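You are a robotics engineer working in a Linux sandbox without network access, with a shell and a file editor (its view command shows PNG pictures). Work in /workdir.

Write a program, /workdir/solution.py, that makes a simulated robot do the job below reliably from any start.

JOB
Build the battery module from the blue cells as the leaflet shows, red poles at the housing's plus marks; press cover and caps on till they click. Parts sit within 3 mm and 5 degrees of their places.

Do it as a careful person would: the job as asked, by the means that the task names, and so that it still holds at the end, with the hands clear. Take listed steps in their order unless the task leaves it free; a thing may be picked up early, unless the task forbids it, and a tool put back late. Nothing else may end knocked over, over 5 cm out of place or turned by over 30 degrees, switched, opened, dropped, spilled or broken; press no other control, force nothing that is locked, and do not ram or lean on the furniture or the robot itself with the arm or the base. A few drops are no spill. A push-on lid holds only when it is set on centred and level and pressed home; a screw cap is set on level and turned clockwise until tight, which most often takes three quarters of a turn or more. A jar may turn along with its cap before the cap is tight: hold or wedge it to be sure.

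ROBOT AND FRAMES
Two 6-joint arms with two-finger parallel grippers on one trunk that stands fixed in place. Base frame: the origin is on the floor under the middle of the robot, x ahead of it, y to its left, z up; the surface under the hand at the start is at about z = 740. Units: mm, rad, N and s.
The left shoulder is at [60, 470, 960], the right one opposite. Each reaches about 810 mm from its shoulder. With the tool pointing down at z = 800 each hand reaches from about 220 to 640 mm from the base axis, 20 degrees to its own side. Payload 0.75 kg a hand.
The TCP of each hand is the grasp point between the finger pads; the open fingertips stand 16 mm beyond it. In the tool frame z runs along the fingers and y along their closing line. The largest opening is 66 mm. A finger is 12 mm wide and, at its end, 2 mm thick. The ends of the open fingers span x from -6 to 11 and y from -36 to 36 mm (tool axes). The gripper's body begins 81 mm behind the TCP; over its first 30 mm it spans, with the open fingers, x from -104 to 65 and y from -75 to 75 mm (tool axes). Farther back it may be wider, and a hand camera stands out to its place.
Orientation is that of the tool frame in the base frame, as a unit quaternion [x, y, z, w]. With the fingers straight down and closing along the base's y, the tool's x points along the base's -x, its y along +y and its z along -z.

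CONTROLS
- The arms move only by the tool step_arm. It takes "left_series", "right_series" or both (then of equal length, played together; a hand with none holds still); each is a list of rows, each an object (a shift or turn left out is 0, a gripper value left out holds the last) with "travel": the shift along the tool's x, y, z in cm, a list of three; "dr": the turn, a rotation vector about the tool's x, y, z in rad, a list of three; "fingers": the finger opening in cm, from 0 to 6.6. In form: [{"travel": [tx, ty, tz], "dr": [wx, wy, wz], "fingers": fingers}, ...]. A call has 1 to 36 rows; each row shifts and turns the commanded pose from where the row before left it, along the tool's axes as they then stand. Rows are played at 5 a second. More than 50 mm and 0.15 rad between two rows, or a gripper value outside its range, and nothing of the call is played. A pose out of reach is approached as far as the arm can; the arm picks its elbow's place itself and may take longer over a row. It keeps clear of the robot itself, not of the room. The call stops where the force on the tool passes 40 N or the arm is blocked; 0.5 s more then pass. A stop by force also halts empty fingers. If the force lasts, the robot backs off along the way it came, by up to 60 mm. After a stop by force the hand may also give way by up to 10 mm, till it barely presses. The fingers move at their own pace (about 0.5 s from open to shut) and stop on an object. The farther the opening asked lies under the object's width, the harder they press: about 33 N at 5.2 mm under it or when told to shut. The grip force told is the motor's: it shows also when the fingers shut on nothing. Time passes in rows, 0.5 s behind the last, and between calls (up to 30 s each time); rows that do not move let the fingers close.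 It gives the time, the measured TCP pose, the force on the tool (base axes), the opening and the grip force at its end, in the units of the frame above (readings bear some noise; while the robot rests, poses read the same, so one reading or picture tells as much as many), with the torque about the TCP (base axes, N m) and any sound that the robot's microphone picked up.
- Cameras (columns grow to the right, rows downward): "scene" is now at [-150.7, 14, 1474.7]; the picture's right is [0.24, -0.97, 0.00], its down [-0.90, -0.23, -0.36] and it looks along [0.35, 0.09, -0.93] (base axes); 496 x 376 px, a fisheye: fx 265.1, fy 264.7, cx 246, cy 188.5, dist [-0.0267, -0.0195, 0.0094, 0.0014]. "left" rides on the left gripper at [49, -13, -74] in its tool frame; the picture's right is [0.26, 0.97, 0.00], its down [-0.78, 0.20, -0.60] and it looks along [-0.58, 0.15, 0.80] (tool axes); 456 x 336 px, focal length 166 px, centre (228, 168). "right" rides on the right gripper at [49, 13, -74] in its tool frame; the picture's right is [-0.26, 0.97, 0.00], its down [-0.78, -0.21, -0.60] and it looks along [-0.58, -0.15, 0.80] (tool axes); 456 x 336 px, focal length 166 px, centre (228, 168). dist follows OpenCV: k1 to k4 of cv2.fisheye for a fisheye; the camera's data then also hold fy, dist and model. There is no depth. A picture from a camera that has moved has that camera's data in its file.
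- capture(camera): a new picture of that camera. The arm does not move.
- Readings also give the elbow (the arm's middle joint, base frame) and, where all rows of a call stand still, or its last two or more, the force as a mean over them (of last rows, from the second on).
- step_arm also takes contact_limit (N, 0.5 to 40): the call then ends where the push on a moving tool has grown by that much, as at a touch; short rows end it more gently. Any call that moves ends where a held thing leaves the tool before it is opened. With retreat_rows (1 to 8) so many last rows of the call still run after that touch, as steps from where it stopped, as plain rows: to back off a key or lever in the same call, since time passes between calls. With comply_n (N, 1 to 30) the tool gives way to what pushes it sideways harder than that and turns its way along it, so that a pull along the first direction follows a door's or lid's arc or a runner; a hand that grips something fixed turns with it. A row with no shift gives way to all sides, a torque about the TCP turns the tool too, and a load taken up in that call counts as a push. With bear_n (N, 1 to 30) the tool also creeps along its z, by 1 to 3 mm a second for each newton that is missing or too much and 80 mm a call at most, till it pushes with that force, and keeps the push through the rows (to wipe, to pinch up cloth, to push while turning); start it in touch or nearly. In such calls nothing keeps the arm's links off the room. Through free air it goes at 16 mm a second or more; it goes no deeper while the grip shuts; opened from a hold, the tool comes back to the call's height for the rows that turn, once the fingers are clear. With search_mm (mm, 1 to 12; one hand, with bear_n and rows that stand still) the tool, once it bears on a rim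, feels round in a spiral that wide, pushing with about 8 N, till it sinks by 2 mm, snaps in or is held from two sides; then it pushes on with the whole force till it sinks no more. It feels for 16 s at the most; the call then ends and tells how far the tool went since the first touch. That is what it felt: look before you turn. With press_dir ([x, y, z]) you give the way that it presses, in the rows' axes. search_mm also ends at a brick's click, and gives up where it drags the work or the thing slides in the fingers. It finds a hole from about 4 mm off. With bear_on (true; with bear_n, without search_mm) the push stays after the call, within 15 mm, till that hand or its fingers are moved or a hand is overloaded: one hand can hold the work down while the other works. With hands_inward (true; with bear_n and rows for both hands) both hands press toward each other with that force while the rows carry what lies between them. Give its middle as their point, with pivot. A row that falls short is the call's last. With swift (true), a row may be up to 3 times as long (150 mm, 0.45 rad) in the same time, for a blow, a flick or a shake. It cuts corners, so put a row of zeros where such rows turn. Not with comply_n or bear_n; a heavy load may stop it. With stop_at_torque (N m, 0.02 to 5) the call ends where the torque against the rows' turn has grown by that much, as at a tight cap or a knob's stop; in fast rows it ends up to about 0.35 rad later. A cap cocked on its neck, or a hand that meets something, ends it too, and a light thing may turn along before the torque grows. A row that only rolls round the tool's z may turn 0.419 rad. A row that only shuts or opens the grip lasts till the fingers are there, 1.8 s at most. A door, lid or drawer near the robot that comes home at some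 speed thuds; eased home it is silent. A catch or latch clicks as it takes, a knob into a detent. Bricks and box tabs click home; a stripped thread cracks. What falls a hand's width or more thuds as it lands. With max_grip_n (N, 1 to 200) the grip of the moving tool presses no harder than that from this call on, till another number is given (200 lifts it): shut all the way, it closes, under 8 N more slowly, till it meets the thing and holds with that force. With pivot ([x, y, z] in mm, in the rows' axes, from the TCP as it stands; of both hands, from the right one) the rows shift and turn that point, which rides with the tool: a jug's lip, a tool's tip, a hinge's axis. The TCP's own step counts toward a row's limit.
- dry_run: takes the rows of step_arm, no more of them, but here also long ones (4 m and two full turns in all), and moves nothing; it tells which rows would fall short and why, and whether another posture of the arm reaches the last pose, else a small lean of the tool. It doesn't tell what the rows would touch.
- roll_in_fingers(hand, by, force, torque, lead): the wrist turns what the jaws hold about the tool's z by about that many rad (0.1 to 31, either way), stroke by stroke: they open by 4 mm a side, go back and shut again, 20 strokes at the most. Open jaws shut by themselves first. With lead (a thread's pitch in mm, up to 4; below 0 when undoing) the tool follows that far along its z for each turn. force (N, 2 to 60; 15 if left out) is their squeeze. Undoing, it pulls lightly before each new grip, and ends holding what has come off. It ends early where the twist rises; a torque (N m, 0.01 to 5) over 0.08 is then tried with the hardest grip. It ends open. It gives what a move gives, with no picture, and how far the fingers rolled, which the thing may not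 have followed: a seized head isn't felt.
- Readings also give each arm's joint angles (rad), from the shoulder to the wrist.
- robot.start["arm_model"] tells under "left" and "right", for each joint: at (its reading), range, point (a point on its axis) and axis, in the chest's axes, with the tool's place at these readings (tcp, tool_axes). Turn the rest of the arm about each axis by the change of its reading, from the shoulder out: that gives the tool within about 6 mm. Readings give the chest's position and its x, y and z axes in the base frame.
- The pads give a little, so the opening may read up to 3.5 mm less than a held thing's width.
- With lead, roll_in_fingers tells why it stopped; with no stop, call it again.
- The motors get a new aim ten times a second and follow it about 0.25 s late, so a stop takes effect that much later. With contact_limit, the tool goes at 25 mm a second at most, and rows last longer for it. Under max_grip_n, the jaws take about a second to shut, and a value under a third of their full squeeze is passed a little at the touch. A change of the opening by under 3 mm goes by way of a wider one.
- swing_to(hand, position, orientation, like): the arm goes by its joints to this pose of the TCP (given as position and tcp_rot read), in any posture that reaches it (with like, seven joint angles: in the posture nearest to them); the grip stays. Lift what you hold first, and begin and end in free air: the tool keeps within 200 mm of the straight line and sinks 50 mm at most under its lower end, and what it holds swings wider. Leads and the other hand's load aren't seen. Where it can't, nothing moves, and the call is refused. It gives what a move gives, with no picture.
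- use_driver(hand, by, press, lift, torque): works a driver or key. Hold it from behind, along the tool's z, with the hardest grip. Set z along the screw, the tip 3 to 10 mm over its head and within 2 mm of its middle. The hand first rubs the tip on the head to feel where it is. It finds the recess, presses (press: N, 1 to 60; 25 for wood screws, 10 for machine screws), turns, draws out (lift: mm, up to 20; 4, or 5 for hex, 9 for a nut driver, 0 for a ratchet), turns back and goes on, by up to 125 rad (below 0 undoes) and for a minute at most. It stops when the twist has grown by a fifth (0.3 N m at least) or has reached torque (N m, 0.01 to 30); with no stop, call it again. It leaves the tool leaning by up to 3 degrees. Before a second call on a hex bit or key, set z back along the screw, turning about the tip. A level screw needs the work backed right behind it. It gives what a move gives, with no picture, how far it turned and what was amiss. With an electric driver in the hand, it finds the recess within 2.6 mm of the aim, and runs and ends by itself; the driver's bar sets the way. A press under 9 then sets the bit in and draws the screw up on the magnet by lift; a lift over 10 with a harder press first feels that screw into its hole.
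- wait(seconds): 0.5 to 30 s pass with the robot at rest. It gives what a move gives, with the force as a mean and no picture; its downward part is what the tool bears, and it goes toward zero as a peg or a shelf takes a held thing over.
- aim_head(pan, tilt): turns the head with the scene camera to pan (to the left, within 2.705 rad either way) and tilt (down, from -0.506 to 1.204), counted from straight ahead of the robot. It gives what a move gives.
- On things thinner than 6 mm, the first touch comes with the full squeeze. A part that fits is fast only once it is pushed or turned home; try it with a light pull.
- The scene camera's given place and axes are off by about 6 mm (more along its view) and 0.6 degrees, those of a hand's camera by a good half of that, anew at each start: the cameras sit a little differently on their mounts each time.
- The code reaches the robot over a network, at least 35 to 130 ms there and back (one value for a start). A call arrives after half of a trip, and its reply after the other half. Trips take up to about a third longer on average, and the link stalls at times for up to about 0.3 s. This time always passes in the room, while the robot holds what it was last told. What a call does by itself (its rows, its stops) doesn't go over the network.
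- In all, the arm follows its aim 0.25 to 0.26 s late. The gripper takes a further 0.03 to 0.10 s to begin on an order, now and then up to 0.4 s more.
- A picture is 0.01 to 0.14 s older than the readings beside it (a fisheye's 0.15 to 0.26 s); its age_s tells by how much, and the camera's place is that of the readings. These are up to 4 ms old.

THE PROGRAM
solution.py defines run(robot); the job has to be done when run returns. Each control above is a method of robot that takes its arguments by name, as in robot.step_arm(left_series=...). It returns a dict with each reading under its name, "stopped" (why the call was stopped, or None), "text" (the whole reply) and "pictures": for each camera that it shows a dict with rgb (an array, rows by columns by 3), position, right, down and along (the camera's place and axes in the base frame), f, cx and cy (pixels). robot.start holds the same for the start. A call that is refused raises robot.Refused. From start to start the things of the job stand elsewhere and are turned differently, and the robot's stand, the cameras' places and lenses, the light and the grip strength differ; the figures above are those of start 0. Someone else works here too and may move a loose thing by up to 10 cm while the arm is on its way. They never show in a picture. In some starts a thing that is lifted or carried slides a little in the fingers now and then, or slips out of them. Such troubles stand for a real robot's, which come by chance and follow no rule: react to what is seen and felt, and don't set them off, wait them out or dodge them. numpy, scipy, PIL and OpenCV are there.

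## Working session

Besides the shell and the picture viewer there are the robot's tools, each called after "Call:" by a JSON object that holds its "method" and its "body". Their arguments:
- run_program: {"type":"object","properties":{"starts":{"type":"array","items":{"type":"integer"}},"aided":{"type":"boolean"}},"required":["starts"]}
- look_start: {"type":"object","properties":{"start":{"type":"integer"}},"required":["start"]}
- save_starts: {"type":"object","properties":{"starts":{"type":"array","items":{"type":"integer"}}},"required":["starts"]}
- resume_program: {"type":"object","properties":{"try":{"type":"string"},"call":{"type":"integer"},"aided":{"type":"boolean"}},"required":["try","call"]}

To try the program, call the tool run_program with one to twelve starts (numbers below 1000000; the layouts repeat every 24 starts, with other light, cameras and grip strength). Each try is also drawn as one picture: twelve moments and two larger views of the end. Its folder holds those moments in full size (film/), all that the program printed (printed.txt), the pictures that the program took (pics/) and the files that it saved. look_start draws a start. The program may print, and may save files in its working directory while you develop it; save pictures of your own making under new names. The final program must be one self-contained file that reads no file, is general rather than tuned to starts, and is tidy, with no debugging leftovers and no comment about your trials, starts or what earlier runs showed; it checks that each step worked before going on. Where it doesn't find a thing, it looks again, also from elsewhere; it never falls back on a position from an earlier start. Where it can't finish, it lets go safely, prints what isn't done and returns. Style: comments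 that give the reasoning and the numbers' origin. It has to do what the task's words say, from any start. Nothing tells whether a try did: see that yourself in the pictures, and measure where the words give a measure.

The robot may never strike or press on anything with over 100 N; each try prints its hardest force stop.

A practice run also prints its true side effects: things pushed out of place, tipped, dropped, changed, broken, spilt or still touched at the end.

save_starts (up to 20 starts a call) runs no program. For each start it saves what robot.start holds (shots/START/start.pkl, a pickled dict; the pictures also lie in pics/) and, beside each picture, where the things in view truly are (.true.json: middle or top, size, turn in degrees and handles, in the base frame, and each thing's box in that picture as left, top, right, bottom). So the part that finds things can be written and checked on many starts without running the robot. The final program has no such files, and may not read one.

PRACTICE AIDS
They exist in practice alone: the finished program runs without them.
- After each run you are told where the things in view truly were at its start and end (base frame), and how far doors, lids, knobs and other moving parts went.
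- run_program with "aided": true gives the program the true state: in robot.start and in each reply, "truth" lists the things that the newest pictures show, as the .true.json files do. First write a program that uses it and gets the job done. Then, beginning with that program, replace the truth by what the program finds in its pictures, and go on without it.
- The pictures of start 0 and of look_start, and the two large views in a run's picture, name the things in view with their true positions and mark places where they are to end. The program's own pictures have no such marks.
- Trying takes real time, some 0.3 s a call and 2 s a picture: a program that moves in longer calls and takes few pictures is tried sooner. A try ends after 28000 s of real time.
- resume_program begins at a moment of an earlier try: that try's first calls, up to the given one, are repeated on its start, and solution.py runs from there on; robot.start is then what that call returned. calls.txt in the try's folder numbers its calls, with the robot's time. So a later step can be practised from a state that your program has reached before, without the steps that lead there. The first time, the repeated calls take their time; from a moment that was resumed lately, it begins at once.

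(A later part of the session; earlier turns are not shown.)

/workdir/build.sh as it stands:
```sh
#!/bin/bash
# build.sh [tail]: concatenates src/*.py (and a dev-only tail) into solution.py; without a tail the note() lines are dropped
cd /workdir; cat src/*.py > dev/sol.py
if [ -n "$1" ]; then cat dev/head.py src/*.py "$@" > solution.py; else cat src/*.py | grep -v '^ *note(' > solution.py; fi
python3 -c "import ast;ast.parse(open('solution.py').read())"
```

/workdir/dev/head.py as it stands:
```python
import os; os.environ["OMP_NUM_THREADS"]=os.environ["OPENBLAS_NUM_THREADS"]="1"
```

View /tmp/m.png

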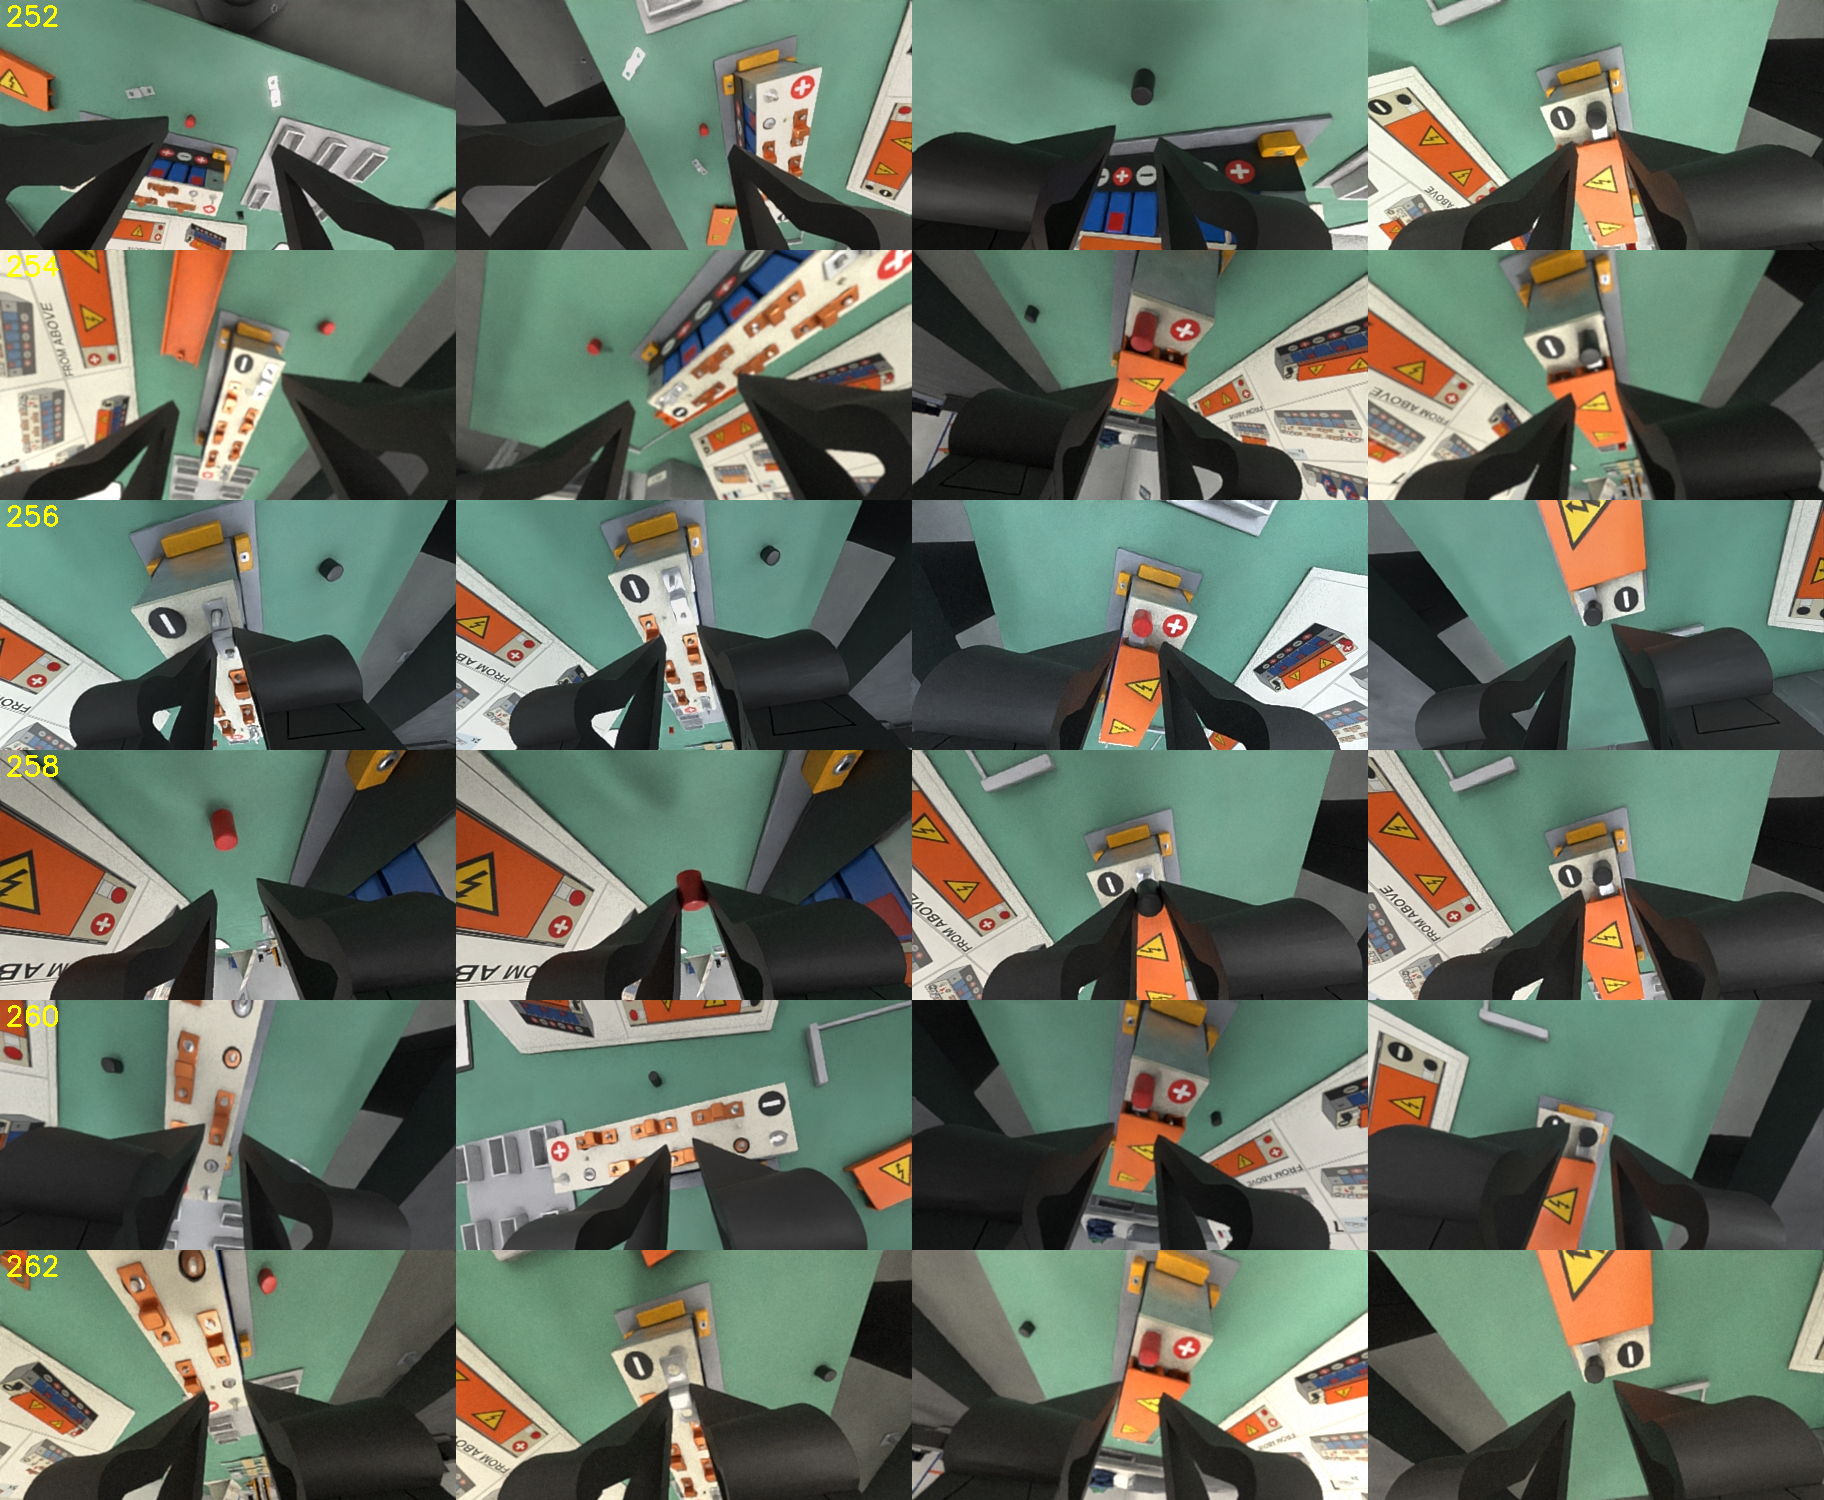

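```bash
cd /workdir; ./build.sh dev/tail.py
```

```text
(no output)
```

Call:
{"method": "run_program", "body": {"starts": [241,243,245,247,249,251,253,255,257,259,261,263], "aided": true}}

```text
start 241: the program ran to its end; ended at 886 s after 362 calls; force stops 0; side effects: none; picture: runs/024_start241/film.png
truly, at the start (base frame, mm): blue cell middle [454.0, 276.0, 797.0], turned -160.0 degrees; blue cell middle [397.0, 396.0, 797.0], turned -86.0 degrees; blue cell middle [432.0, 531.0, 753.0], turned -78.0 degrees; blue cell middle [648.0, 301.0, 791.0], turned -141.0 degrees; blue cell middle [535.0, 355.0, 797.0], turned 90.0 degrees; blue cell middle [653.0, 405.0, 791.0], turned -125.0 degrees; busbar carrier middle [577.0, -250.0, 761.0], turned -90.0 degrees; copper strap middle [318.0, -85.0, 745.0], turned 5.0 degrees; copper strap middle [598.0, -68.0, 745.0], turned -116.0 degrees; copper strap middle [397.0, -357.0, 745.0], turned -14.0 degrees; copper strap middle [360.0, -120.0, 745.0], turned -5.0 degrees; silver strap middle [337.0, 156.0, 745.0], turned 91.0 degrees; silver strap middle [607.0, 203.0, 745.0], turned 67.0 degrees; busbar cover middle [438.0, -245.0, 748.0], turned -170.0 degrees; red pole cap middle [301.0, 295.0, 750.0], turned 83.0 degrees; black pole cap middle [331.0, -13.0, 750.0], turned 115.0 degrees
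truly, at the end (base frame, mm): blue cell middle [485.0, 65.0, 801.0], turned -90.0 degrees; blue cell middle [485.0, 5.0, 801.0], turned -90.0 degrees; blue cell middle [485.0, -25.0, 801.0], turned 90.0 degrees; blue cell middle [485.0, 35.0, 801.0], turned 90.0 degrees; blue cell middle [484.0, 125.0, 801.0], turned -90.0 degrees; blue cell middle [485.0, 95.0, 801.0], turned 90.0 degrees; busbar carrier middle [484.0, 49.0, 849.0], turned -90.0 degrees; copper strap middle [500.0, 110.0, 850.0], turned -89.0 degrees; silver strap middle [468.0, 140.0, 850.0], turned -91.0 degrees; busbar cover middle [484.0, 49.0, 852.0], turned 90.0 degrees; red pole cap middle [469.0, 154.0, 857.0], turned -125.0 degrees; black pole cap middle [467.0, -56.0, 857.0], turned -130.0 degrees; mica strip middle [340.0, 765.0, 751.0], turned -89.0 degrees; mica strip middle [425.0, 765.0, 751.0], turned -90.0 degrees
The module is built.

start 243: the program ran to its end; ended at 1625 s after 625 calls; force stops 0; side effects: none; picture: runs/024_start243/film.png
truly, at the start (base frame, mm): blue cell middle [352.0, 292.0, 791.0], turned 132.0 degrees; blue cell middle [395.0, 455.0, 797.0], turned -90.0 degrees; blue cell middle [322.0, 602.0, 791.0], turned -141.0 degrees; blue cell middle [602.0, 336.0, 791.0], turned -34.0 degrees; blue cell middle [477.0, 423.0, 797.0], turned -63.0 degrees; blue cell middle [653.0, 535.0, 791.0], turned 112.0 degrees; busbar carrier middle [581.0, -122.0, 761.0], turned 83.0 degrees; copper strap middle [616.0, 152.0, 745.0], turned 92.0 degrees; copper strap middle [328.0, 35.0, 745.0], turned 33.0 degrees; copper strap middle [339.0, -144.0, 745.0], turned -62.0 degrees; copper strap middle [544.0, -116.0, 745.0], turned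 -81.0 degrees; silver strap middle [358.0, -79.0, 745.0], turned -50.0 degrees; silver strap middle [583.0, 78.0, 745.0], turned -112.0 degrees; busbar cover middle [464.0, -119.0, 748.0], turned -83.0 degrees; red pole cap middle [566.0, 271.0, 750.0], turned -91.0 degrees; black pole cap middle [607.0, 250.0, 750.0], turned 33.0 degrees
truly, at the end (base frame, mm): blue cell middle [486.0, 164.0, 801.0], turned -90.0 degrees; blue cell middle [486.0, 74.0, 801.0], turned 90.0 degrees; blue cell middle [486.0, 104.0, 801.0], turned -90.0 degrees; blue cell middle [486.0, 194.0, 801.0], turned 90.0 degrees; blue cell middle [486.0, 224.0, 801.0], turned -90.0 degrees; blue cell middle [486.0, 134.0, 801.0], turned 90.0 degrees; busbar carrier middle [485.0, 150.0, 849.0], turned -91.0 degrees; silver strap middle [469.0, 60.0, 850.0], turned -92.0 degrees; busbar cover middle [485.0, 150.0, 852.0], turned -91.0 degrees; black pole cap middle [468.0, 45.0, 857.0], turned 37.0 degrees
The module is built.

start 245: the program ran to its end; ended at 812 s after 355 calls; force stops 0; side effects: none; picture: runs/024_start245/film.png
truly, at the start (base frame, mm): blue cell middle [341.0, 2.0, 791.0], turned 98.0 degrees; blue cell middle [395.0, 255.0, 797.0], turned -90.0 degrees; blue cell middle [483.0, 214.0, 797.0], turned -59.0 degrees; blue cell middle [648.0, 164.0, 791.0], turned 112.0 degrees; blue cell middle [573.0, 292.0, 797.0], turned -153.0 degrees; blue cell middle [555.0, 426.0, 753.0], turned -136.0 degrees; busbar carrier middle [577.0, -350.0, 761.0], turned -90.0 degrees; copper strap middle [457.0, -285.0, 745.0], turned -97.0 degrees; copper strap middle [379.0, -208.0, 745.0], turned 70.0 degrees; copper strap middle [311.0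, -75.0, 745.0], turned 119.0 degrees; copper strap middle [368.0, -462.0, 745.0], turned 52.0 degrees; silver strap middle [397.0, -34.0, 745.0], turned 82.0 degrees; silver strap middle [381.0, -119.0, 745.0], turned 64.0 degrees; busbar cover middle [313.0, -286.0, 748.0], turned -91.0 degrees; red pole cap middle [609.0, -52.0, 750.0], turned -88.0 degrees; black pole cap middle [293.0, 182.0, 750.0], turned 128.0 degrees
truly, at the end (base frame, mm): blue cell middle [486.0, -95.0, 801.0], turned -90.0 degrees; blue cell middle [485.0, -35.0, 801.0], turned -90.0 degrees; blue cell middle [485.0, 25.0, 801.0], turned -90.0 degrees; blue cell middle [485.0, -65.0, 801.0], turned 90.0 degrees; blue cell middle [485.0, -5.0, 801.0], turned 90.0 degrees; blue cell middle [486.0, -125.0, 801.0], turned 90.0 degrees; busbar carrier middle [486.0, -50.0, 849.0], turned -90.0 degrees; copper strap middle [502.0, -109.0, 850.0], turned 91.0 degrees; busbar cover middle [486.0, -50.0, 852.0], turned 90.0 degrees; red pole cap middle [469.0, 55.0, 857.0], turned -78.0 degrees; mica strip middle [340.0, 665.0, 751.0], turned -89.0 degrees; mica strip middle [425.0, 665.0, 751.0], turned -90.0 degrees; end block middle [340.0, 840.0, 756.0], turned -90.0 degrees; mica strip middle [510.0, 665.0, 751.0], turned -89.0 degrees
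The module is built.

start 247: the program ran to its end; ended at 912 s after 374 calls; force stops 0; side effects: none; picture: runs/024_start247/film.png
truly, at the start (base frame, mm): blue cell middle [245.0, 228.0, 753.0], turned -85.0 degrees; blue cell middle [395.0, 267.0, 797.0], turned -45.0 degrees; blue cell middle [375.0, 470.0, 791.0], turned 74.0 degrees; blue cell middle [592.0, 161.0, 753.0], turned 170.0 degrees; blue cell middle [639.0, 227.0, 791.0], turned -3.0 degrees; blue cell middle [589.0, 341.0, 791.0], turned 98.0 degrees; busbar carrier middle [554.0, -83.0, 749.0], turned 89.0 degrees; copper strap middle [298.0, -265.0, 745.0], turned -73.0 degrees; copper strap middle [602.0, -336.0, 745.0], turned 129.0 degrees; copper strap middle [292.0, -382.0, 745.0], turned 39.0 degrees; copper strap middle [479.0, -255.0, 745.0], turned 78.0 degrees; copper strap middle [282.0, -154.0, 745.0], turned 180.0 degrees; silver strap middle [525.0, 91.0, 745.0], turned -86.0 degrees; silver strap middle [447.0, -380.0, 745.0], turned -162.0 degrees; busbar cover middle [404.0, -247.0, 748.0], turned -76.0 degrees; red pole cap middle [341.0, 153.0, 750.0], turned 178.0 degrees
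truly, at the end (base frame, mm): blue cell middle [436.0, -75.0, 801.0], turned 90.0 degrees; blue cell middle [436.0, 44.0, 801.0], turned 90.0 degrees; blue cell middle [436.0, 74.0, 801.0], turned -90.0 degrees; blue cell middle [435.0, -15.0, 801.0], turned 90.0 degrees; blue cell middle [436.0, 14.0, 801.0], turned -90.0 degrees; blue cell middle [435.0, -45.0, 801.0], turned -90.0 degrees; busbar carrier middle [436.0, 0.0, 849.0], turned -90.0 degrees; silver strap middle [421.0, 90.0, 850.0], turned 90.0 degrees; busbar cover middle [436.0, 0.0, 852.0], turned -90.0 degrees; red pole cap middle [421.0, 105.0, 857.0], turned 169.0 degrees; black pole cap middle [420.0, -105.0, 857.0], turned -66.0 degrees; mica strip middle [290.0, 715.0, 751.0], turned -89.0 degrees; mica strip middle [375.0, 715.0, 751.0], turned -90.0 degrees; mica strip middle [460.0, 715.0, 751.0], turned -89.0 degrees
The module is built.

start 249: the program ran to its end; ended at 1095 s after 445 calls; force stops 0; side effects: none; picture: runs/024_start249/film.png
truly, at the start (base frame, mm): blue cell middle [467.0, 276.0, 797.0], turned -175.0 degrees; blue cell middle [395.0, 255.0, 797.0], turned -90.0 degrees; blue cell middle [394.0, 438.0, 753.0], turned 94.0 degrees; blue cell middle [589.0, 60.0, 791.0], turned 47.0 degrees; blue cell middle [701.0, 251.0, 791.0], turned -167.0 degrees; blue cell middle [632.0, 342.0, 791.0], turned -79.0 degrees; busbar carrier middle [593.0, -257.0, 761.0], turned -84.0 degrees; copper strap middle [606.0, -15.0, 745.0], turned 105.0 degrees; copper strap middle [397.0, -122.0, 745.0], turned -119.0 degrees; copper strap middle [551.0, -201.0, 745.0], turned 59.0 degrees; copper strap middle [333.0, 23.0, 745.0], turned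 77.0 degrees; copper strap middle [325.0, -220.0, 745.0], turned 151.0 degrees; silver strap middle [307.0, -124.0, 745.0], turned 141.0 degrees; silver strap middle [336.0, -56.0, 745.0], turned 28.0 degrees; busbar cover middle [391.0, -387.0, 748.0], turned 85.0 degrees; red pole cap middle [299.0, 203.0, 750.0], turned 62.0 degrees
truly, at the end (base frame, mm): blue cell middle [486.0, 25.0, 801.0], turned -90.0 degrees; blue cell middle [486.0, -95.0, 801.0], turned -90.0 degrees; blue cell middle [485.0, -65.0, 801.0], turned 90.0 degrees; blue cell middle [485.0, -125.0, 801.0], turned 90.0 degrees; blue cell middle [485.0, -4.0, 801.0], turned 90.0 degrees; blue cell middle [486.0, -34.0, 801.0], turned -90.0 degrees; busbar carrier middle [485.0, -50.0, 849.0], turned -90.0 degrees; busbar cover middle [485.0, -50.0, 852.0], turned -90.0 degrees; black pole cap middle [470.0, -155.0, 857.0], turned -171.0 degrees; mica strip middle [340.0, 665.0, 751.0], turned -89.0 degrees; mica strip middle [425.0, 665.0, 751.0], turned -90.0 degrees; end block middle [340.0, 840.0, 756.0], turned -90.0 degrees
The module is built.

start 251: the program ran to its end; ended at 982 s after 399 calls; force stops 0; side effects: none; picture: runs/024_start251/film.png
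truly, at the start (base frame, mm): blue cell middle [321.0, 14.0, 791.0], turned 36.0 degrees; blue cell middle [470.0, 235.0, 797.0], turned -106.0 degrees; blue cell middle [395.0, 340.0, 797.0], turned 90.0 degrees; blue cell middle [678.0, 159.0, 791.0], turned 74.0 degrees; blue cell middle [638.0, 239.0, 791.0], turned 110.0 degrees; blue cell middle [631.0, 314.0, 791.0], turned 111.0 degrees; busbar carrier middle [577.0, -350.0, 761.0], turned -90.0 degrees; copper strap middle [572.0, 14.0, 745.0], turned -92.0 degrees; copper strap middle [395.0, -182.0, 745.0], turned 93.0 degrees; copper strap middle [322.0, -333.0, 745.0], turned 95.0 degrees; copper strap middle [458.0, -495.0, 745.0], turned 42.0 degrees; copper strap middle [606.0, -122.0, 745.0], turned -180.0 degrees; silver strap middle [489.0, -254.0, 745.0], turned 25.0 degrees; silver strap middle [341.0, -163.0, 745.0], turned 55.0 degrees; busbar cover middle [403.0, -304.0, 748.0], turned -89.0 degrees; red pole cap middle [300.0, 163.0, 750.0], turned -76.0 degrees
truly, at the end (base frame, mm): blue cell middle [486.0, 24.0, 801.0], turned -90.0 degrees; blue cell middle [486.0, -36.0, 801.0], turned -90.0 degrees; blue cell middle [486.0, -95.0, 801.0], turned -90.0 degrees; blue cell middle [485.0, -126.0, 801.0], turned 90.0 degrees; blue cell middle [486.0, -65.0, 801.0], turned 90.0 degrees; blue cell middle [486.0, -5.0, 801.0], turned 90.0 degrees; busbar carrier middle [486.0, -50.0, 849.0], turned -91.0 degrees; copper strap middle [503.0, 9.0, 850.0], turned -91.0 degrees; silver strap middle [471.0, 40.0, 850.0], turned 87.0 degrees; busbar cover middle [486.0, -50.0, 852.0], turned -91.0 degrees; red pole cap middle [472.0, 56.0, 857.0], turned -35.0 degrees; mica strip middle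 [340.0, 665.0, 751.0], turned -89.0 degrees; mica strip middle [425.0, 665.0, 751.0], turned -89.0 degrees; end block middle [340.0, 840.0, 756.0], turned -90.0 degrees
The module is built.

start 253: the program ran to its end; ended at 869 s after 353 calls; force stops 0; side effects: none; picture: runs/024_start253/film.png
truly, at the start (base frame, mm): blue cell middle [342.0, 115.0, 759.0], turned -175.0 degrees; blue cell middle [316.0, 249.0, 791.0], turned 134.0 degrees; blue cell middle [460.0, 333.0, 797.0], turned -19.0 degrees; blue cell middle [540.0, 146.0, 783.0], turned -120.0 degrees; blue cell middle [535.0, 305.0, 797.0], turned 90.0 degrees; blue cell middle [535.0, 390.0, 797.0], turned -90.0 degrees; busbar carrier middle [566.0, -319.0, 761.0], turned -87.0 degrees; copper strap middle [372.0, 120.0, 745.0], turned -177.0 degrees; copper strap middle [393.0, -311.0, 745.0], turned -34.0 degrees; copper strap middle [326.0, -463.0, 745.0], turned -177.0 degrees; copper strap middle [340.0, 25.0, 745.0], turned 55.0 degrees; copper strap middle [406.0, -409.0, 745.0], turned -20.0 degrees; silver strap middle [396.0, -245.0, 745.0], turned 80.0 degrees; silver strap middle [323.0, -201.0, 745.0], turned -128.0 degrees; busbar cover middle [483.0, -252.0, 748.0], turned -89.0 degrees; red pole cap middle [576.0, 42.0, 750.0], turned 5.0 degrees
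truly, at the end (base frame, mm): blue cell middle [485.0, -45.0, 801.0], turned -90.0 degrees; blue cell middle [484.0, 74.0, 801.0], turned -89.0 degrees; blue cell middle [484.0, 45.0, 801.0], turned 90.0 degrees; blue cell middle [484.0, -75.0, 801.0], turned 90.0 degrees; blue cell middle [485.0, -15.0, 801.0], turned 90.0 degrees; blue cell middle [485.0, 14.0, 801.0], turned -90.0 degrees; busbar carrier middle [484.0, -1.0, 849.0], turned -90.0 degrees; copper strap middle [501.0, 59.0, 850.0], turned -91.0 degrees; silver strap middle [468.0, 89.0, 850.0], turned 90.0 degrees; busbar cover middle [484.0, -1.0, 852.0], turned -90.0 degrees; red pole cap middle [469.0, 105.0, 857.0], turned -132.0 degrees; black pole cap middle [468.0, -105.0, 857.0], turned -75.0 degrees; mica strip middle [340.0, 715.0, 751.0], turned -89.0 degrees; mica strip middle [425.0, 715.0, 751.0], turned -90.0 degrees
The module is built.

start 255: the program ran to its end; ended at 854 s after 348 calls; force stops 0; side effects: none; picture: runs/024_start255/film.png
truly, at the start (base frame, mm): blue cell middle [390.0, 263.0, 797.0], turned -128.0 degrees; blue cell middle [245.0, 408.0, 753.0], turned -167.0 degrees; blue cell middle [403.0, 418.0, 797.0], turned -26.0 degrees; blue cell middle [485.0, 320.0, 797.0], turned -90.0 degrees; blue cell middle [526.0, 461.0, 797.0], turned 98.0 degrees; blue cell middle [629.0, 477.0, 791.0], turned -19.0 degrees; busbar carrier middle [527.0, -200.0, 761.0], turned -90.0 degrees; copper strap middle [444.0, -108.0, 745.0], turned -153.0 degrees; copper strap middle [386.0, -185.0, 745.0], turned 78.0 degrees; copper strap middle [322.0, 25.0, 745.0], turned -171.0 degrees; copper strap middle [539.0, 42.0, 745.0], turned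 138.0 degrees; copper strap middle [251.0, 27.0, 745.0], turned 103.0 degrees; silver strap middle [316.0, 128.0, 745.0], turned 119.0 degrees; silver strap middle [296.0, -37.0, 745.0], turned -104.0 degrees; busbar cover middle [333.0, -321.0, 748.0], turned -56.0 degrees; red pole cap middle [591.0, 211.0, 750.0], turned -162.0 degrees
truly, at the end (base frame, mm): blue cell middle [435.0, 85.0, 801.0], turned 90.0 degrees; blue cell middle [435.0, 25.0, 801.0], turned 90.0 degrees; blue cell middle [435.0, 115.0, 801.0], turned -90.0 degrees; blue cell middle [436.0, 145.0, 801.0], turned 90.0 degrees; blue cell middle [436.0, 175.0, 801.0], turned -90.0 degrees; blue cell middle [435.0, 56.0, 801.0], turned -90.0 degrees; busbar carrier middle [436.0, 100.0, 849.0], turned -90.0 degrees; copper strap middle [452.0, 160.0, 850.0], turned 90.0 degrees; silver strap middle [420.0, 190.0, 850.0], turned 90.0 degrees; busbar cover middle [436.0, 100.0, 852.0], turned -90.0 degrees; red pole cap middle [420.0, 205.0, 857.0], turned 178.0 degrees; black pole cap middle [420.0, -5.0, 857.0], turned -165.0 degrees; mica strip middle [290.0, 815.0, 751.0], turned -89.0 degrees; mica strip middle [375.0, 815.0, 751.0], turned -89.0 degrees
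The module is built.

start 257: the program ran to its end; ended at 809 s after 346 calls; force stops 0; side effects: none; picture: runs/024_start257/film.png
truly, at the start (base frame, mm): blue cell middle [305.0, 122.0, 791.0], turned 131.0 degrees; blue cell middle [320.0, 228.0, 791.0], turned -43.0 degrees; blue cell middle [365.0, 430.0, 753.0], turned -106.0 degrees; blue cell middle [535.0, 170.0, 797.0], turned -90.0 degrees; blue cell middle [535.0, 255.0, 797.0], turned 90.0 degrees; blue cell middle [646.0, 349.0, 753.0], turned -145.0 degrees; busbar carrier middle [577.0, -350.0, 761.0], turned -90.0 degrees; copper strap middle [371.0, 21.0, 745.0], turned 88.0 degrees; copper strap middle [301.0, -390.0, 745.0], turned 157.0 degrees; copper strap middle [375.0, -277.0, 745.0], turned 151.0 degrees; copper strap middle [358.0, -170.0, 745.0], turned -134.0 degrees; copper strap middle [405.0, -402.0, 745.0], turned -54.0 degrees; silver strap middle [602.0, -41.0, 745.0], turned -68.0 degrees; silver strap middle [372.0, -345.0, 745.0], turned -147.0 degrees; busbar cover middle [483.0, -347.0, 748.0], turned -86.0 degrees; red pole cap middle [311.0, -213.0, 750.0], turned 108.0 degrees
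truly, at the end (base frame, mm): blue cell middle [485.0, -65.0, 801.0], turned 90.0 degrees; blue cell middle [485.0, -95.0, 801.0], turned -90.0 degrees; blue cell middle [485.0, -35.0, 801.0], turned -90.0 degrees; blue cell middle [485.0, 25.0, 801.0], turned -90.0 degrees; blue cell middle [486.0, -5.0, 801.0], turned 90.0 degrees; blue cell middle [485.0, -125.0, 801.0], turned 90.0 degrees; busbar carrier middle [486.0, -51.0, 849.0], turned -90.0 degrees; copper strap middle [469.0, -80.0, 850.0], turned 92.0 degrees; copper strap middle [501.0, -110.0, 850.0], turned 89.0 degrees; copper strap middle [469.0, -21.0, 850.0], turned -90.0 degrees; copper strap middle [501.0, -50.0, 850.0], turned -91.0 degrees; silver strap middle [470.0, 40.0, 850.0], turned 89.0 degrees; silver strap middle [470.0, -140.0, 850.0], turned 90.0 degrees; busbar cover middle [486.0, -51.0, 852.0], turned -90.0 degrees; black pole cap middle [470.0, -156.0, 857.0], turned -75.0 degrees; mica strip middle [340.0, 665.0, 751.0], turned -89.0 degrees
The module is built.

start 259: the program ran to its end; ended at 851 s after 353 calls; force stops 0; side effects: none; picture: runs/024_start259/film.png
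truly, at the start (base frame, mm): blue cell middle [313.0, 264.0, 791.0], turned 8.0 degrees; blue cell middle [395.0, 255.0, 797.0], turned -90.0 degrees; blue cell middle [476.0, 490.0, 791.0], turned 12.0 degrees; blue cell middle [535.0, 170.0, 797.0], turned -90.0 degrees; blue cell middle [535.0, 255.0, 797.0], turned 90.0 degrees; blue cell middle [666.0, 439.0, 791.0], turned -1.0 degrees; busbar carrier middle [380.0, -494.0, 750.0], turned 1.0 degrees; copper strap middle [510.0, -205.0, 745.0], turned 20.0 degrees; copper strap middle [330.0, -457.0, 746.0], turned -130.0 degrees; copper strap middle [314.0, -361.0, 745.0], turned -120.0 degrees; copper strap middle [424.0, -311.0, 745.0], turned 134.0 degrees; silver strap middle [341.0, -264.0, 745.0], turned -103.0 degrees; silver strap middle [343.0, 0.0, 745.0], turned -143.0 degrees; busbar cover middle [507.0, -325.0, 748.0], turned -89.0 degrees; red pole cap middle [345.0, 84.0, 750.0], turned -25.0 degrees; black pole cap middle [410.0, 33.0, 750.0], turned 76.0 degrees
truly, at the end (base frame, mm): blue cell middle [485.0, -65.0, 801.0], turned 89.0 degrees; blue cell middle [485.0, -35.0, 801.0], turned -90.0 degrees; blue cell middle [484.0, -95.0, 801.0], turned -90.0 degrees; blue cell middle [485.0, 25.0, 801.0], turned -90.0 degrees; blue cell middle [485.0, -5.0, 801.0], turned 90.0 degrees; blue cell middle [484.0, -125.0, 801.0], turned 90.0 degrees; busbar carrier middle [485.0, -50.0, 849.0], turned -91.0 degrees; copper strap middle [501.0, 9.0, 850.0], turned -91.0 degrees; silver strap middle [469.0, 40.0, 850.0], turned 87.0 degrees; busbar cover middle [485.0, -50.0, 852.0], turned -90.0 degrees; red pole cap middle [470.0, 55.0, 857.0], turned -143.0 degrees; black pole cap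 middle [467.0, -155.0, 857.0], turned 158.0 degrees; mica strip middle [340.0, 665.0, 751.0], turned -89.0 degrees; mica strip middle [425.0, 665.0, 751.0], turned -90.0 degrees; end block middle [340.0, 840.0, 756.0], turned -90.0 degrees
The module is built.

start 261: the program ran to its end; ended at 1022 s after 407 calls; force stops 0; side effects: none; picture: runs/024_start261/film.png
truly, at the start (base frame, mm): blue cell middle [320.0, 390.0, 791.0], turned 89.0 degrees; blue cell middle [395.0, 455.0, 797.0], turned -90.0 degrees; blue cell middle [311.0, 515.0, 791.0], turned 26.0 degrees; blue cell middle [586.0, 261.0, 791.0], turned -115.0 degrees; blue cell middle [518.0, 407.0, 797.0], turned -105.0 degrees; blue cell middle [535.0, 540.0, 797.0], turned -90.0 degrees; busbar carrier middle [372.0, -236.0, 749.0], turned 76.0 degrees; copper strap middle [555.0, -120.0, 745.0], turned 110.0 degrees; copper strap middle [314.0, -239.0, 745.0], turned -135.0 degrees; copper strap middle [429.0, -266.0, 745.0], turned 36.0 degrees; copper strap middle [364.0, 191.0, 745.0], turned 15.0 degrees; copper strap middle [322.0, 148.0, 745.0], turned -169.0 degrees; silver strap middle [579.0, 105.0, 745.0], turned 93.0 degrees; silver strap middle [663.0, -132.0, 745.0], turned 98.0 degrees; busbar cover middle [481.0, -144.0, 748.0], turned -89.0 degrees; red pole cap middle [387.0, -7.0, 750.0], turned -67.0 degrees
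truly, at the end (base frame, mm): blue cell middle [485.0, 225.0, 801.0], turned -90.0 degrees; blue cell middle [485.0, 135.0, 801.0], turned 90.0 degrees; blue cell middle [485.0, 196.0, 801.0], turned 90.0 degrees; blue cell middle [485.0, 75.0, 801.0], turned 90.0 degrees; blue cell middle [485.0, 166.0, 801.0], turned -90.0 degrees; blue cell middle [485.0, 105.0, 801.0], turned -90.0 degrees; busbar carrier middle [484.0, 151.0, 849.0], turned -90.0 degrees; silver strap middle [470.0, 61.0, 850.0], turned 90.0 degrees; busbar cover middle [484.0, 151.0, 852.0], turned 91.0 degrees; black pole cap middle [469.0, 46.0, 857.0], turned 142.0 degrees
The module is built.

start 263: the program ran to its end; ended at 1249 s after 481 calls; force stops 0; side effects: none; picture: runs/024_start263/film.png
truly, at the start (base frame, mm): blue cell middle [449.0, 298.0, 797.0], turned 40.0 degrees; blue cell middle [454.0, 382.0, 797.0], turned 154.0 degrees; blue cell middle [420.0, 500.0, 791.0], turned -82.0 degrees; blue cell middle [593.0, 179.0, 791.0], turned -21.0 degrees; blue cell middle [635.0, 299.0, 791.0], turned 88.0 degrees; blue cell middle [755.0, 308.0, 791.0], turned 109.0 degrees; busbar carrier middle [335.0, -109.0, 756.0], turned -90.0 degrees; copper strap middle [317.0, -332.0, 745.0], turned -31.0 degrees; copper strap middle [374.0, -264.0, 745.0], turned -22.0 degrees; copper strap middle [357.0, -408.0, 745.0], turned 52.0 degrees; copper strap middle [359.0, -111.0, 745.0], turned 92.0 degrees; copper strap middle [602.0, -2.0, 745.0], turned 117.0 degrees; silver strap middle [589.0, -108.0, 745.0], turned 177.0 degrees; silver strap middle [361.0, 97.0, 745.0], turned -38.0 degrees; busbar cover middle [475.0, -192.0, 748.0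], turned -87.0 degrees; red pole cap middle [406.0, -184.0, 750.0], turned 109.0 degrees
truly, at the end (base frame, mm): blue cell middle [485.0, -26.0, 801.0], turned 90.0 degrees; blue cell middle [485.0, 124.0, 801.0], turned -90.0 degrees; blue cell middle [485.0, 65.0, 801.0], turned -90.0 degrees; blue cell middle [485.0, 4.0, 801.0], turned -90.0 degrees; blue cell middle [485.0, 94.0, 801.0], turned 90.0 degrees; blue cell middle [485.0, 35.0, 801.0], turned 90.0 degrees; busbar carrier middle [485.0, 49.0, 849.0], turned -90.0 degrees; silver strap middle [469.0, 139.0, 850.0], turned -93.0 degrees; busbar cover middle [485.0, 49.0, 852.0], turned -90.0 degrees; red pole cap middle [469.0, 154.0, 857.0], turned 46.0 degrees; mica strip middle [340.0, 765.0, 751.0], turned -89.0 degrees; mica strip middle [425.0, 765.0, 751.0], turned -90.0 degrees
The module is built.
```

```bash
cd /workdir; cp dev/good_023.py solution.py; for d in runs/024_start*; do echo == $d; grep -E "Setback|UNEXPL|PUSH|END|DOUBT|Trace" $d/trace.txt | cut -c1-110; done
```

```text
== runs/024_start241
END cpu 117 calls 362
== runs/024_start243
 PUSH carrier [ 359.3 -266.7  840.8] 297.01 283.11
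Setback: the carrier lies otherwise than was thought
 PUSH carrier [ 356.4 -277.6  744.7] 167.99 158.09
Setback: the carrier did not stay where it was put
 DOUBT cell [491.  152.3 774.7] 0.43 -0.64
 DOUBT cell [389.5 468.8 796.2] 0.13 0.37
 DOUBT cell [390.2 469.  796.6] 0.37 0.35
Setback: no cell is to be seen
 DOUBT cell [389.7 468.7 795.9] -0.06 0.27
 DOUBT cell [389.1 468.9 796. ] 0.14 0.22
Setback: no cell is to be seen
 DOUBT cell [389.9 468.8 796.2] 0.01 0.61
Setback: the copper strap lies otherwise than was thought
END cpu 235 calls 625
== runs/024_start245
END cpu 121 calls 355
== runs/024_start247
END cpu 119 calls 374
== runs/024_start249
Setback: stopped in row 7 (left hand): the held thing left the tool; the commanded pose is now the measured on
Setback: the fingers don't get down to the cell
Setback: the fingers don't get down to the cell
Setback: stopped in row 7 (left hand): the held thing left the tool; the commanded pose is now the measured on
Setback: stopped in row 11 (right hand): the held thing left the tool; the commanded pose is now the measured 
END cpu 149 calls 445
== runs/024_start251
 PUSH copper strap [570.1   8.7 745. ] 117.57 inf
Setback: stopped in row 7 (right hand): the held thing left the tool; the commanded pose is now the measured o
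END cpu 139 calls 399
== runs/024_start253
Setback: the carrier does not sit in its place
Setback: the copper strap is not where it was
END cpu 124 calls 353
== runs/024_start255
END cpu 121 calls 348
== runs/024_start257
END cpu 122 calls 346
== runs/024_start259
END cpu 121 calls 353
== runs/024_start261
END cpu 139 calls 407
== runs/024_start263
 DOUBT black cap [ 282.4 -119.9  749.8] 0.36 0.60
 PUSH copper strap [606.9  -0.7 744.9] 117.01 inf
Setback: stopped in row 7 (left hand): the held thing left the tool; the commanded pose is now the measured on
 PUSH cell [398.2 308.9 771. ] 156.84 152.02
Setback: the cell can't be reached
 PUSH cell [397.7 309.9 769.6] 130.30 151.45
Setback: the cell lies otherwise than was thought
Setback: the carrier lies otherwise than was thought
Setback: the copper strap is not where it was
Setback: the fingers don't get down to the copper strap
Setback: the fingers don't get down to the copper strap
Setback: the silver strap lies otherwise than was thought
END cpu 190 calls 481
```

```bash
cd /workdir; grep -vE "^      miss|^    call" runs/024_start243/trace.txt | cut -c1-200 | head -70
```

```text
SURVEY [('cell', 5)] [485. 166. 790.] cpu 48
 ROOM carrier [ 586. -104.  748.] up-1.00 right cost 31.1 home False stop None rough True w59 lean 45
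    look#1 carrier held=False ok=True pres 0.76 agree 0.50 d [-0.7  0.   0.5] [0.1 0.  0. ] true [272.  96.  15.] yaw -7 tilt 0 err [  0.6  -0.6 -13.1]
    look#2 carrier held=True ok=True pres 0.29 agree 0.60 d [ 1.5  0.  -1.3] [ 0.1  0.4 -0.7] true [271.  99.  59.] yaw -7 tilt 0 err [  0.4  -0.3 -12.6]
    look#3 carrier held=True ok=False pres -0.97 agree 0.07/0.07/0.10/0.08 d [0. 0. 0.] [0. 0. 0.] true [ 436. -117.  141.] yaw 34 tilt 125 err [-12.1   0.9   9.5]
    look#4 carrier held=False ok=False pres -0.46 agree 0.00/0.00/0.02/0.01 d [0. 0. 0.] [0. 0. 0.] true [ 442. -136.   -2.] yaw 19 tilt 162 err [-18.9  20.1 106.8]
 PUSH carrier [ 359.3 -266.7  840.8] 297.01 283.11
SEARCHED carrier [ 305.1 -338.6  841.9] -> [([360.0, -277.0, 748.0], np.float64(-0.99))]  true [ 442. -136.   -2.] yaw 19 tilt 162 err [-1.5  2.6  5.3]
 ROOM carrier [ 360. -277.  748.] up-0.99 right cost 33.6 home False stop None rough True w59 lean 24
    look#5 carrier held=False ok=True pres 0.87 agree 0.14/0.14/0.53 d [0.8 0.1 4.1] [27.6 -1.9 -0.1] true [ 442. -136.   -2.] yaw 19 tilt 162 err [-1.  -0.9  1.6]
Setback: the carrier lies otherwise than was thought
 PUSH carrier [ 356.4 -277.6  744.7] 167.99 158.09
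SEARCHED carrier [ 428.  -232.4  745.2] -> [([397.0, -241.0, 745.0], np.float64(-0.98))]  true [407. -95.  -2.] yaw 42 tilt 162 err [-1.6 -0.5  1.5]
 ROOM carrier [ 397. -241.  745.] up-0.98 right cost 36.9 home False stop None rough True w59 lean 13
    look#6 carrier held=False ok=True pres 0.88 agree 0.78 d [ 0.8  0.5 -1.1] [-5.7  0.6  0.4] true [407. -95.  -2.] yaw 42 tilt 162 err [-0.1 -0.7  2.9]
    look#7 carrier held=True ok=True pres 0.76 agree 0.73 d [0.6 0.1 0.1] [ 0.1 -0.1 -0.4] true [407. -94.  43.] yaw 42 tilt 162 err [-0.2 -1.1  1.4]
    look#8 carrier held=True ok=False pres -0.71 agree 0.31/0.30/0.05/0.06 d [0. 0. 0.] [0. 0. 0.] true [419. 153. 168.] yaw 75 tilt 90 err [1.7 0.8 0.5]
    look#9 carrier held=False ok=False pres -0.66 agree 0.03/0.04/0.05/0.08 d [0. 0. 0.] [0. 0. 0.] true [462. 150. 109.] yaw -35 tilt 67 err [-42.4   3.3  13.1]
Setback: the carrier did not stay where it was put
SEARCHED carrier [ 646.  -250.8  867.5] -> [([632.0, -282.0, 751.0], np.float64(1.0))]  true [451. 140.   3.] yaw -30 tilt 0 err [-0.1 -1.3  3. ]
 ROOM silver strap [585.  96. 745.] up1.00 left cost 7.4 home False stop [373.  85.] rough True w15 lean 30
    look#10 silver strap held=False ok=True pres 0.91 agree 0.95 d [-0.4  0.  -0.6] [-0.4 -0.3  0.4] true [72. 98. -1.] yaw -22 tilt 0 err [-0.5  0.7  0. ]
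    look#11 silver strap held=True ok=True pres 0.65 agree 0.19/0.19/0.30/0.77 d [-1.9 -0.4  2.1] [ -2.8   0.5 -35.1] true [ 72. 101.  48.] yaw -18 tilt 1 err [-0.4  0.1  0.3]
    look#12 silver strap held=True ok=True pres 0.55 agree 0.72 d [ 0.4  0.1 -0.3] [ 0.3 -0.3 -0.9] true [  78. -113.   45.] yaw -77 tilt 2 err [-0.8  0.6 -0.5]
    look#13 silver strap held=False ok=True pres 0.90 agree 0.87 d [-0.2 -0.2 -0.4] [-0.7  0.2  0.6] true [  80. -113.   -1.] yaw -76 tilt 0 err [-0.7  0.3 -0.1]
 LEG cell [472. 439. 796.] up1.00 left cost 0.3 home True stop None rough False w56 lean 11
    look#14 cell held=False ok=True pres 0.81 agree 0.83/0.79 d [ 6.  -4.8  1.7] [-2.9 -3.7  0. ] true [-273.   -8.   51.] yaw 27 tilt 0 err [ 3.6 -0.8  1. ]
    look#15 cell held=True ok=True pres 0.66 agree 0.75 d [-6.9  3.7 -1.5] [ 2.9  4.6 -0.2] true [-272.   -9.   97.] yaw 27 tilt 0 err [ 0.3  0.1 -0.9]
    look#16 cell held=True ok=True pres 0.74 agree 0.75 d [-0.3 -0.1  0. ] [-0.   0.2 -0.1] true [-76.   0. 165.] yaw 0 tilt 0 err [-0.2 -0.6 -1.4]
    look#17 cell held=True ok=True pres 0.65 agree 0.80 d [-0.5 -0.2  0.2] [-0.1  0.3 -0.1] true [-75.   0. 116.] yaw 0 tilt 0 err [-0.6 -0.5 -1.3]
   down [-0.2  0.6 -0.2]
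   down [-1.   0.7 -0.5]
    look#18 cell held=True ok=True pres 1.17 agree 0.76 d [0.2 0.3 0.1] [ 0.2 -0.2  0.2] true [-75.  -1.  55.] yaw 0 tilt 1 err [-0.1  0.3 -0.8]
   held misfit 0.20
    look#19 cell held=False ok=True pres 1.13 agree 0.83 d [-0.1 -1.5  0.9] [-1.2  0.4 -0.7] true [-75.  -1.  55.] yaw 0 tilt 0 err [ 0.1 -0.3  0.1]
   misfit 0.29 [-0.2 -2.1  0.6]
 LEG cell [350. 307. 790.] up1.00 left cost 0.1 home True stop None rough False w56 lean 0
    look#20 cell held=False ok=True pres 1.50 agree 0.93/0.91 d [0.6 0.7 0. ] [ 0.1 -0.7 -0.2] true [-142. -133.   45.] yaw 42 tilt 0 err [-0.7  0.2 -0.8]
    look#21 cell held=True ok=True pres 1.52 agree 0.82 d [-0.7  0.4  0.4] [ 0.   0.1 -0.7] true [-143. -133.   89.] yaw 42 tilt 0 err [ 0.1 -0.2  0.1]
    look#22 cell held=True ok=True pres 1.01 agree 0.83 d [-0.2 -0.5 -0.3] [-0.3  0.   0.4] true [-15.   2. 166.] yaw 1 tilt 1 err [ 0.6 -0.4 -0.2]
    look#23 cell held=True ok=True pres 0.98 agree 0.46/0.80 d [ 0.3  0.1 -6.7] [ 0.1 -0.3  0.6] true [-14.   0. 108.] yaw 1 tilt 0 err [ 0.2 -0.1 -0.4]
   down [-0.4 -0.2 -1.8]
   down [ 0.3 -0.7 -0.4]
    look#24 cell held=True ok=True pres 0.86 agree 0.79 d [0.5 0.3 0.2] [ 0.1 -0.3 -0. ] true [-15.   0.  55.] yaw 0 tilt 0 err [ 1.1  0.5 -0.9]
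   held misfit 0.21
    look#25 cell held=False ok=True pres 0.78 agree 0.83 d [0.3 0.1 0.7] [-0.  -0.2  0.5] true [-15.   0.  55.] yaw 0 tilt 0 err [ 1.3  0.6 -0.2]
   misfit 0.20 [1.9 0.9 0.3]
 LEG cell [314. 616. 790.] up1.00 left cost 0.2 home True stop None rough False w56 lean 12
    look#26 cell held=False ok=True pres 1.42 agree 0.78/0.91 d [1.3 0.2 1.7] [-0.4 -0.4  0.4] true [-452. -163.   45.] yaw -51 tilt 0 err [ 0.5 -0.5  1.3]
    look#27 cell held=True ok=True pres 1.45 agree 0.77 d [-0.3 -1.3 -1.5] [-1.  -0.2  0.2] true [-452. -164.   89.] yaw -51 tilt 0 err [ 0.3 -0.4 -0.3]
    look#28 cell held=True ok=True pres 1.01 agree 0.80 d [-0.2 -1.1 -0.3] [-0.7  0.   0.2] true [ 46.  -1. 166.] yaw 0 tilt 1 err [ 1.2 -1.3 -0.8]
    look#29 cell held=True ok=True pres 1.05 agree 0.82 d [ 0.1 -0.3 -0.1] [-0.2 -0.1  0.1] true [ 44.  -0. 116.] yaw 0 tilt 1 err [ 1.2 -1.3 -1.2]
   down [-0.9 -0.5  1.2]
   down [-0.5 -0.1  0.2]
    look#30 cell held=True ok=True pres 0.72 agree 0.81 d [-1.   1.5  0.7] [ 0.9  0.7 -0.1] true [45. -0. 56.] yaw 0 tilt 1 err [ 0.3 -0.1 -0.7]
   held misfit 0.33
    look#31 cell held=False ok=True pres 0.68 agree 0.85/0.93 d [-2.4 -1.9 -0.2] [-1.7  1.2  0.4] true [45. -0. 55.] yaw 0 tilt 0 err [-1.1 -0.4  0.1]
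   misfit 0.29 [-2.4 -1.2  0.6]
 LEG cell [600. 354. 790.] up1.00 left cost 0.2 home True stop None rough False w56 lean 0
    look#32 cell held=False ok=True pres 1.54 agree 0.88 d [-0.3 -0.5 -0.1] [-0.3  0.2 -0.2] true [-186.  117.   45.] yaw 56 tilt 0 err [-0.   0.8 -1. ]
    look#33 cell held=True ok=True pres 1.16 agree 0.83 d [-0.2 -0.1 -0.3] [0.1 0.3 0.1] true [-187.  117.   89.] yaw 56 tilt 0 err [ 0.1  0.  -0.4]
    look#34 cell held=True ok=True pres 1.33 agree 0.80 d [ 0.1  0.5 -0.1] [ 0.4 -0.  -0.3] true [-42.  -3. 169.] yaw 0 tilt 0 err [-0.3  0.  -1.7]
    look#35 cell held=True ok=True pres 1.29 agree 0.77 d [0.  0.3 0.3] [ 0.2 -0.  -0.4] true [-44.   0. 116.] yaw 0 tilt 0 err [-0.3  0.3 -1.1]
   down [-0.   0.  -0.8]
   down [ 0.7  0.4 -0.9]
    look#36 cell held=True ok=True pres 1.27 agree 0.76 d [ 0.2 -0.  -0.1] [-0.1 -0.   0.4] true [-45.   0.  55.] yaw 1 tilt 0 err [-0.6  0.2 -1.5]
   held misfit 0.36
    look#37 cell held=False ok=True pres 0.78 agree 0.79 d [-1.3  0.3  0.1] [0.2 0.8 0.5] true [-45.   0.  55.] yaw 1 tilt 0 err [ 0.1  0.1 -1.4]
   misfit 0.31 [-0.9 -0.  -0.9]
 LEG cell [647. 554. 790.] up1.00 left cost 2.7 home True stop None rough False w56 lean 22
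```

```bash
cd /workdir; cat dev/tsurv2.py dev/pics.py dev/m.py
```

```text
# replays the surveys of earlier runs and compares with the layout's truth
from pics import *
import sys,time,tsurvey,os
RUNS=[d.split('/')[-1] for d in sorted(glob.glob('/workdir/runs/0[1-9][0-9]_start*')) if int(d.split('/')[-1][:3])>=16 and os.path.exists(d+'/trace.txt')]
a=sys.argv[1]
runs=RUNS[:len(RUNS)//2] if a=='range(48,60)' else RUNS[len(RUNS)//2:] if a=='range(60,72)' else a.split(',')
for run in runs:
    t=time.time();ps=pictures(run);w=World();w.find_station(ps[0]);w.take_stock(ps);n=len(w.things);w.find_parts(ps,PARTS,unusual=True)
    for th in w.things: th.quality=1 if th.kind in FIXTURES else w.presence(th,ps)
    late=[(t.kind.name,t.middle.round().tolist(),round(t.quality,2)) for t in w.things[n:]]
    a,out=tsurvey.compare(w,tsurvey.truths(tsurvey.load(48+int(run.split('start')[1])%24)))
    print(run,'%.0fs'%(time.time()-t),a[:5],a[-20:],'late' if late else '',late or '',*['\n    '+o for o in out],flush=True)
import json,glob,re,ast
from snap import *
def postures(run):
    out={'left':[],'right':[]};side=gap=None
    for l in open(f'/workdir/runs/{run}/trace.txt'):
        m=re.match(r'\s+(?:call|CALL)#\d+ t\d+ (\w) .*?gap([\d.]+)',l)
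        if m: side,gap={'l':'left','r':'right'}[m[1]],float(m[2])
        m=re.search(r' at (\[.*?\]) aim',l)
        if m: out[side].append((np.array(ast.literal_eval(m[1])),gap))
    return out
def pictures(run,first=0,count=19):
    P=postures(run);pal={c:Palette() for c in('scene','left','right')};out=[]
    cams={s:shift(SHOULDER[s])@chain(np.array([q for q,_ in P[s]]))[-1]@MOUNTS[s] for s in SIDES}
    fs=[f for f in sorted(glob.glob(f'/workdir/runs/{run}/pics/*.png'),key=lambda f:int(f.split('/')[-1].split('_')[0])) if '/000_' not in f]
    for f in fs[first:first+count]:
        d=json.load(open(f[:-3]+'json'));d['rgb']=np.ascontiguousarray(cv2.imread(f)[...,::-1]);c=f[:-4].split('_')[-1];r=None
        if c in SIDES:
            e=np.linalg.norm(cams[c][:,:3,3]-d['position'],axis=1)+200*np.linalg.norm(cams[c][:,:3,2]-d['along'],axis=1)+200*np.linalg.norm(cams[c][:,:3,0]-d['right'],axis=1)
            q,gap=P[c][e.argmin()];s=-1 if c=='left' else 1
            r={c+'_joint angles':np.insert(q*np.array([s,1,1,s,1,s]),2,0),c+'_finger_gap':gap}
        out.append(Picture(c,d,pal[c],r))
    return out
import sys,cv2,numpy as np
d=sys.argv[1];ims=[cv2.imread(f'/workdir/runs/{d}/look{int(n):03d}.jpg') for n in sys.argv[2:]]
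for im,n in zip(ims,sys.argv[2:]): cv2.putText(im,n,(8,30),0,1,(0,0,255),2)
c=2 if len(ims)<=4 else 3
while len(ims)%c: ims.append(ims[0]*0)
M=np.vstack([np.hstack(ims[i:i+c]) for i in range(0,len(ims),c)]);k=min(1,1500/M.shape[1]);cv2.imwrite('/tmp/m.png',cv2.resize(M,None,fx=k,fy=k,interpolation=cv2.INTER_AREA))
```

```bash
cd /workdir; python3 dev/m.py 024_start243 1 2 3 14
```

```text
(no output)
```

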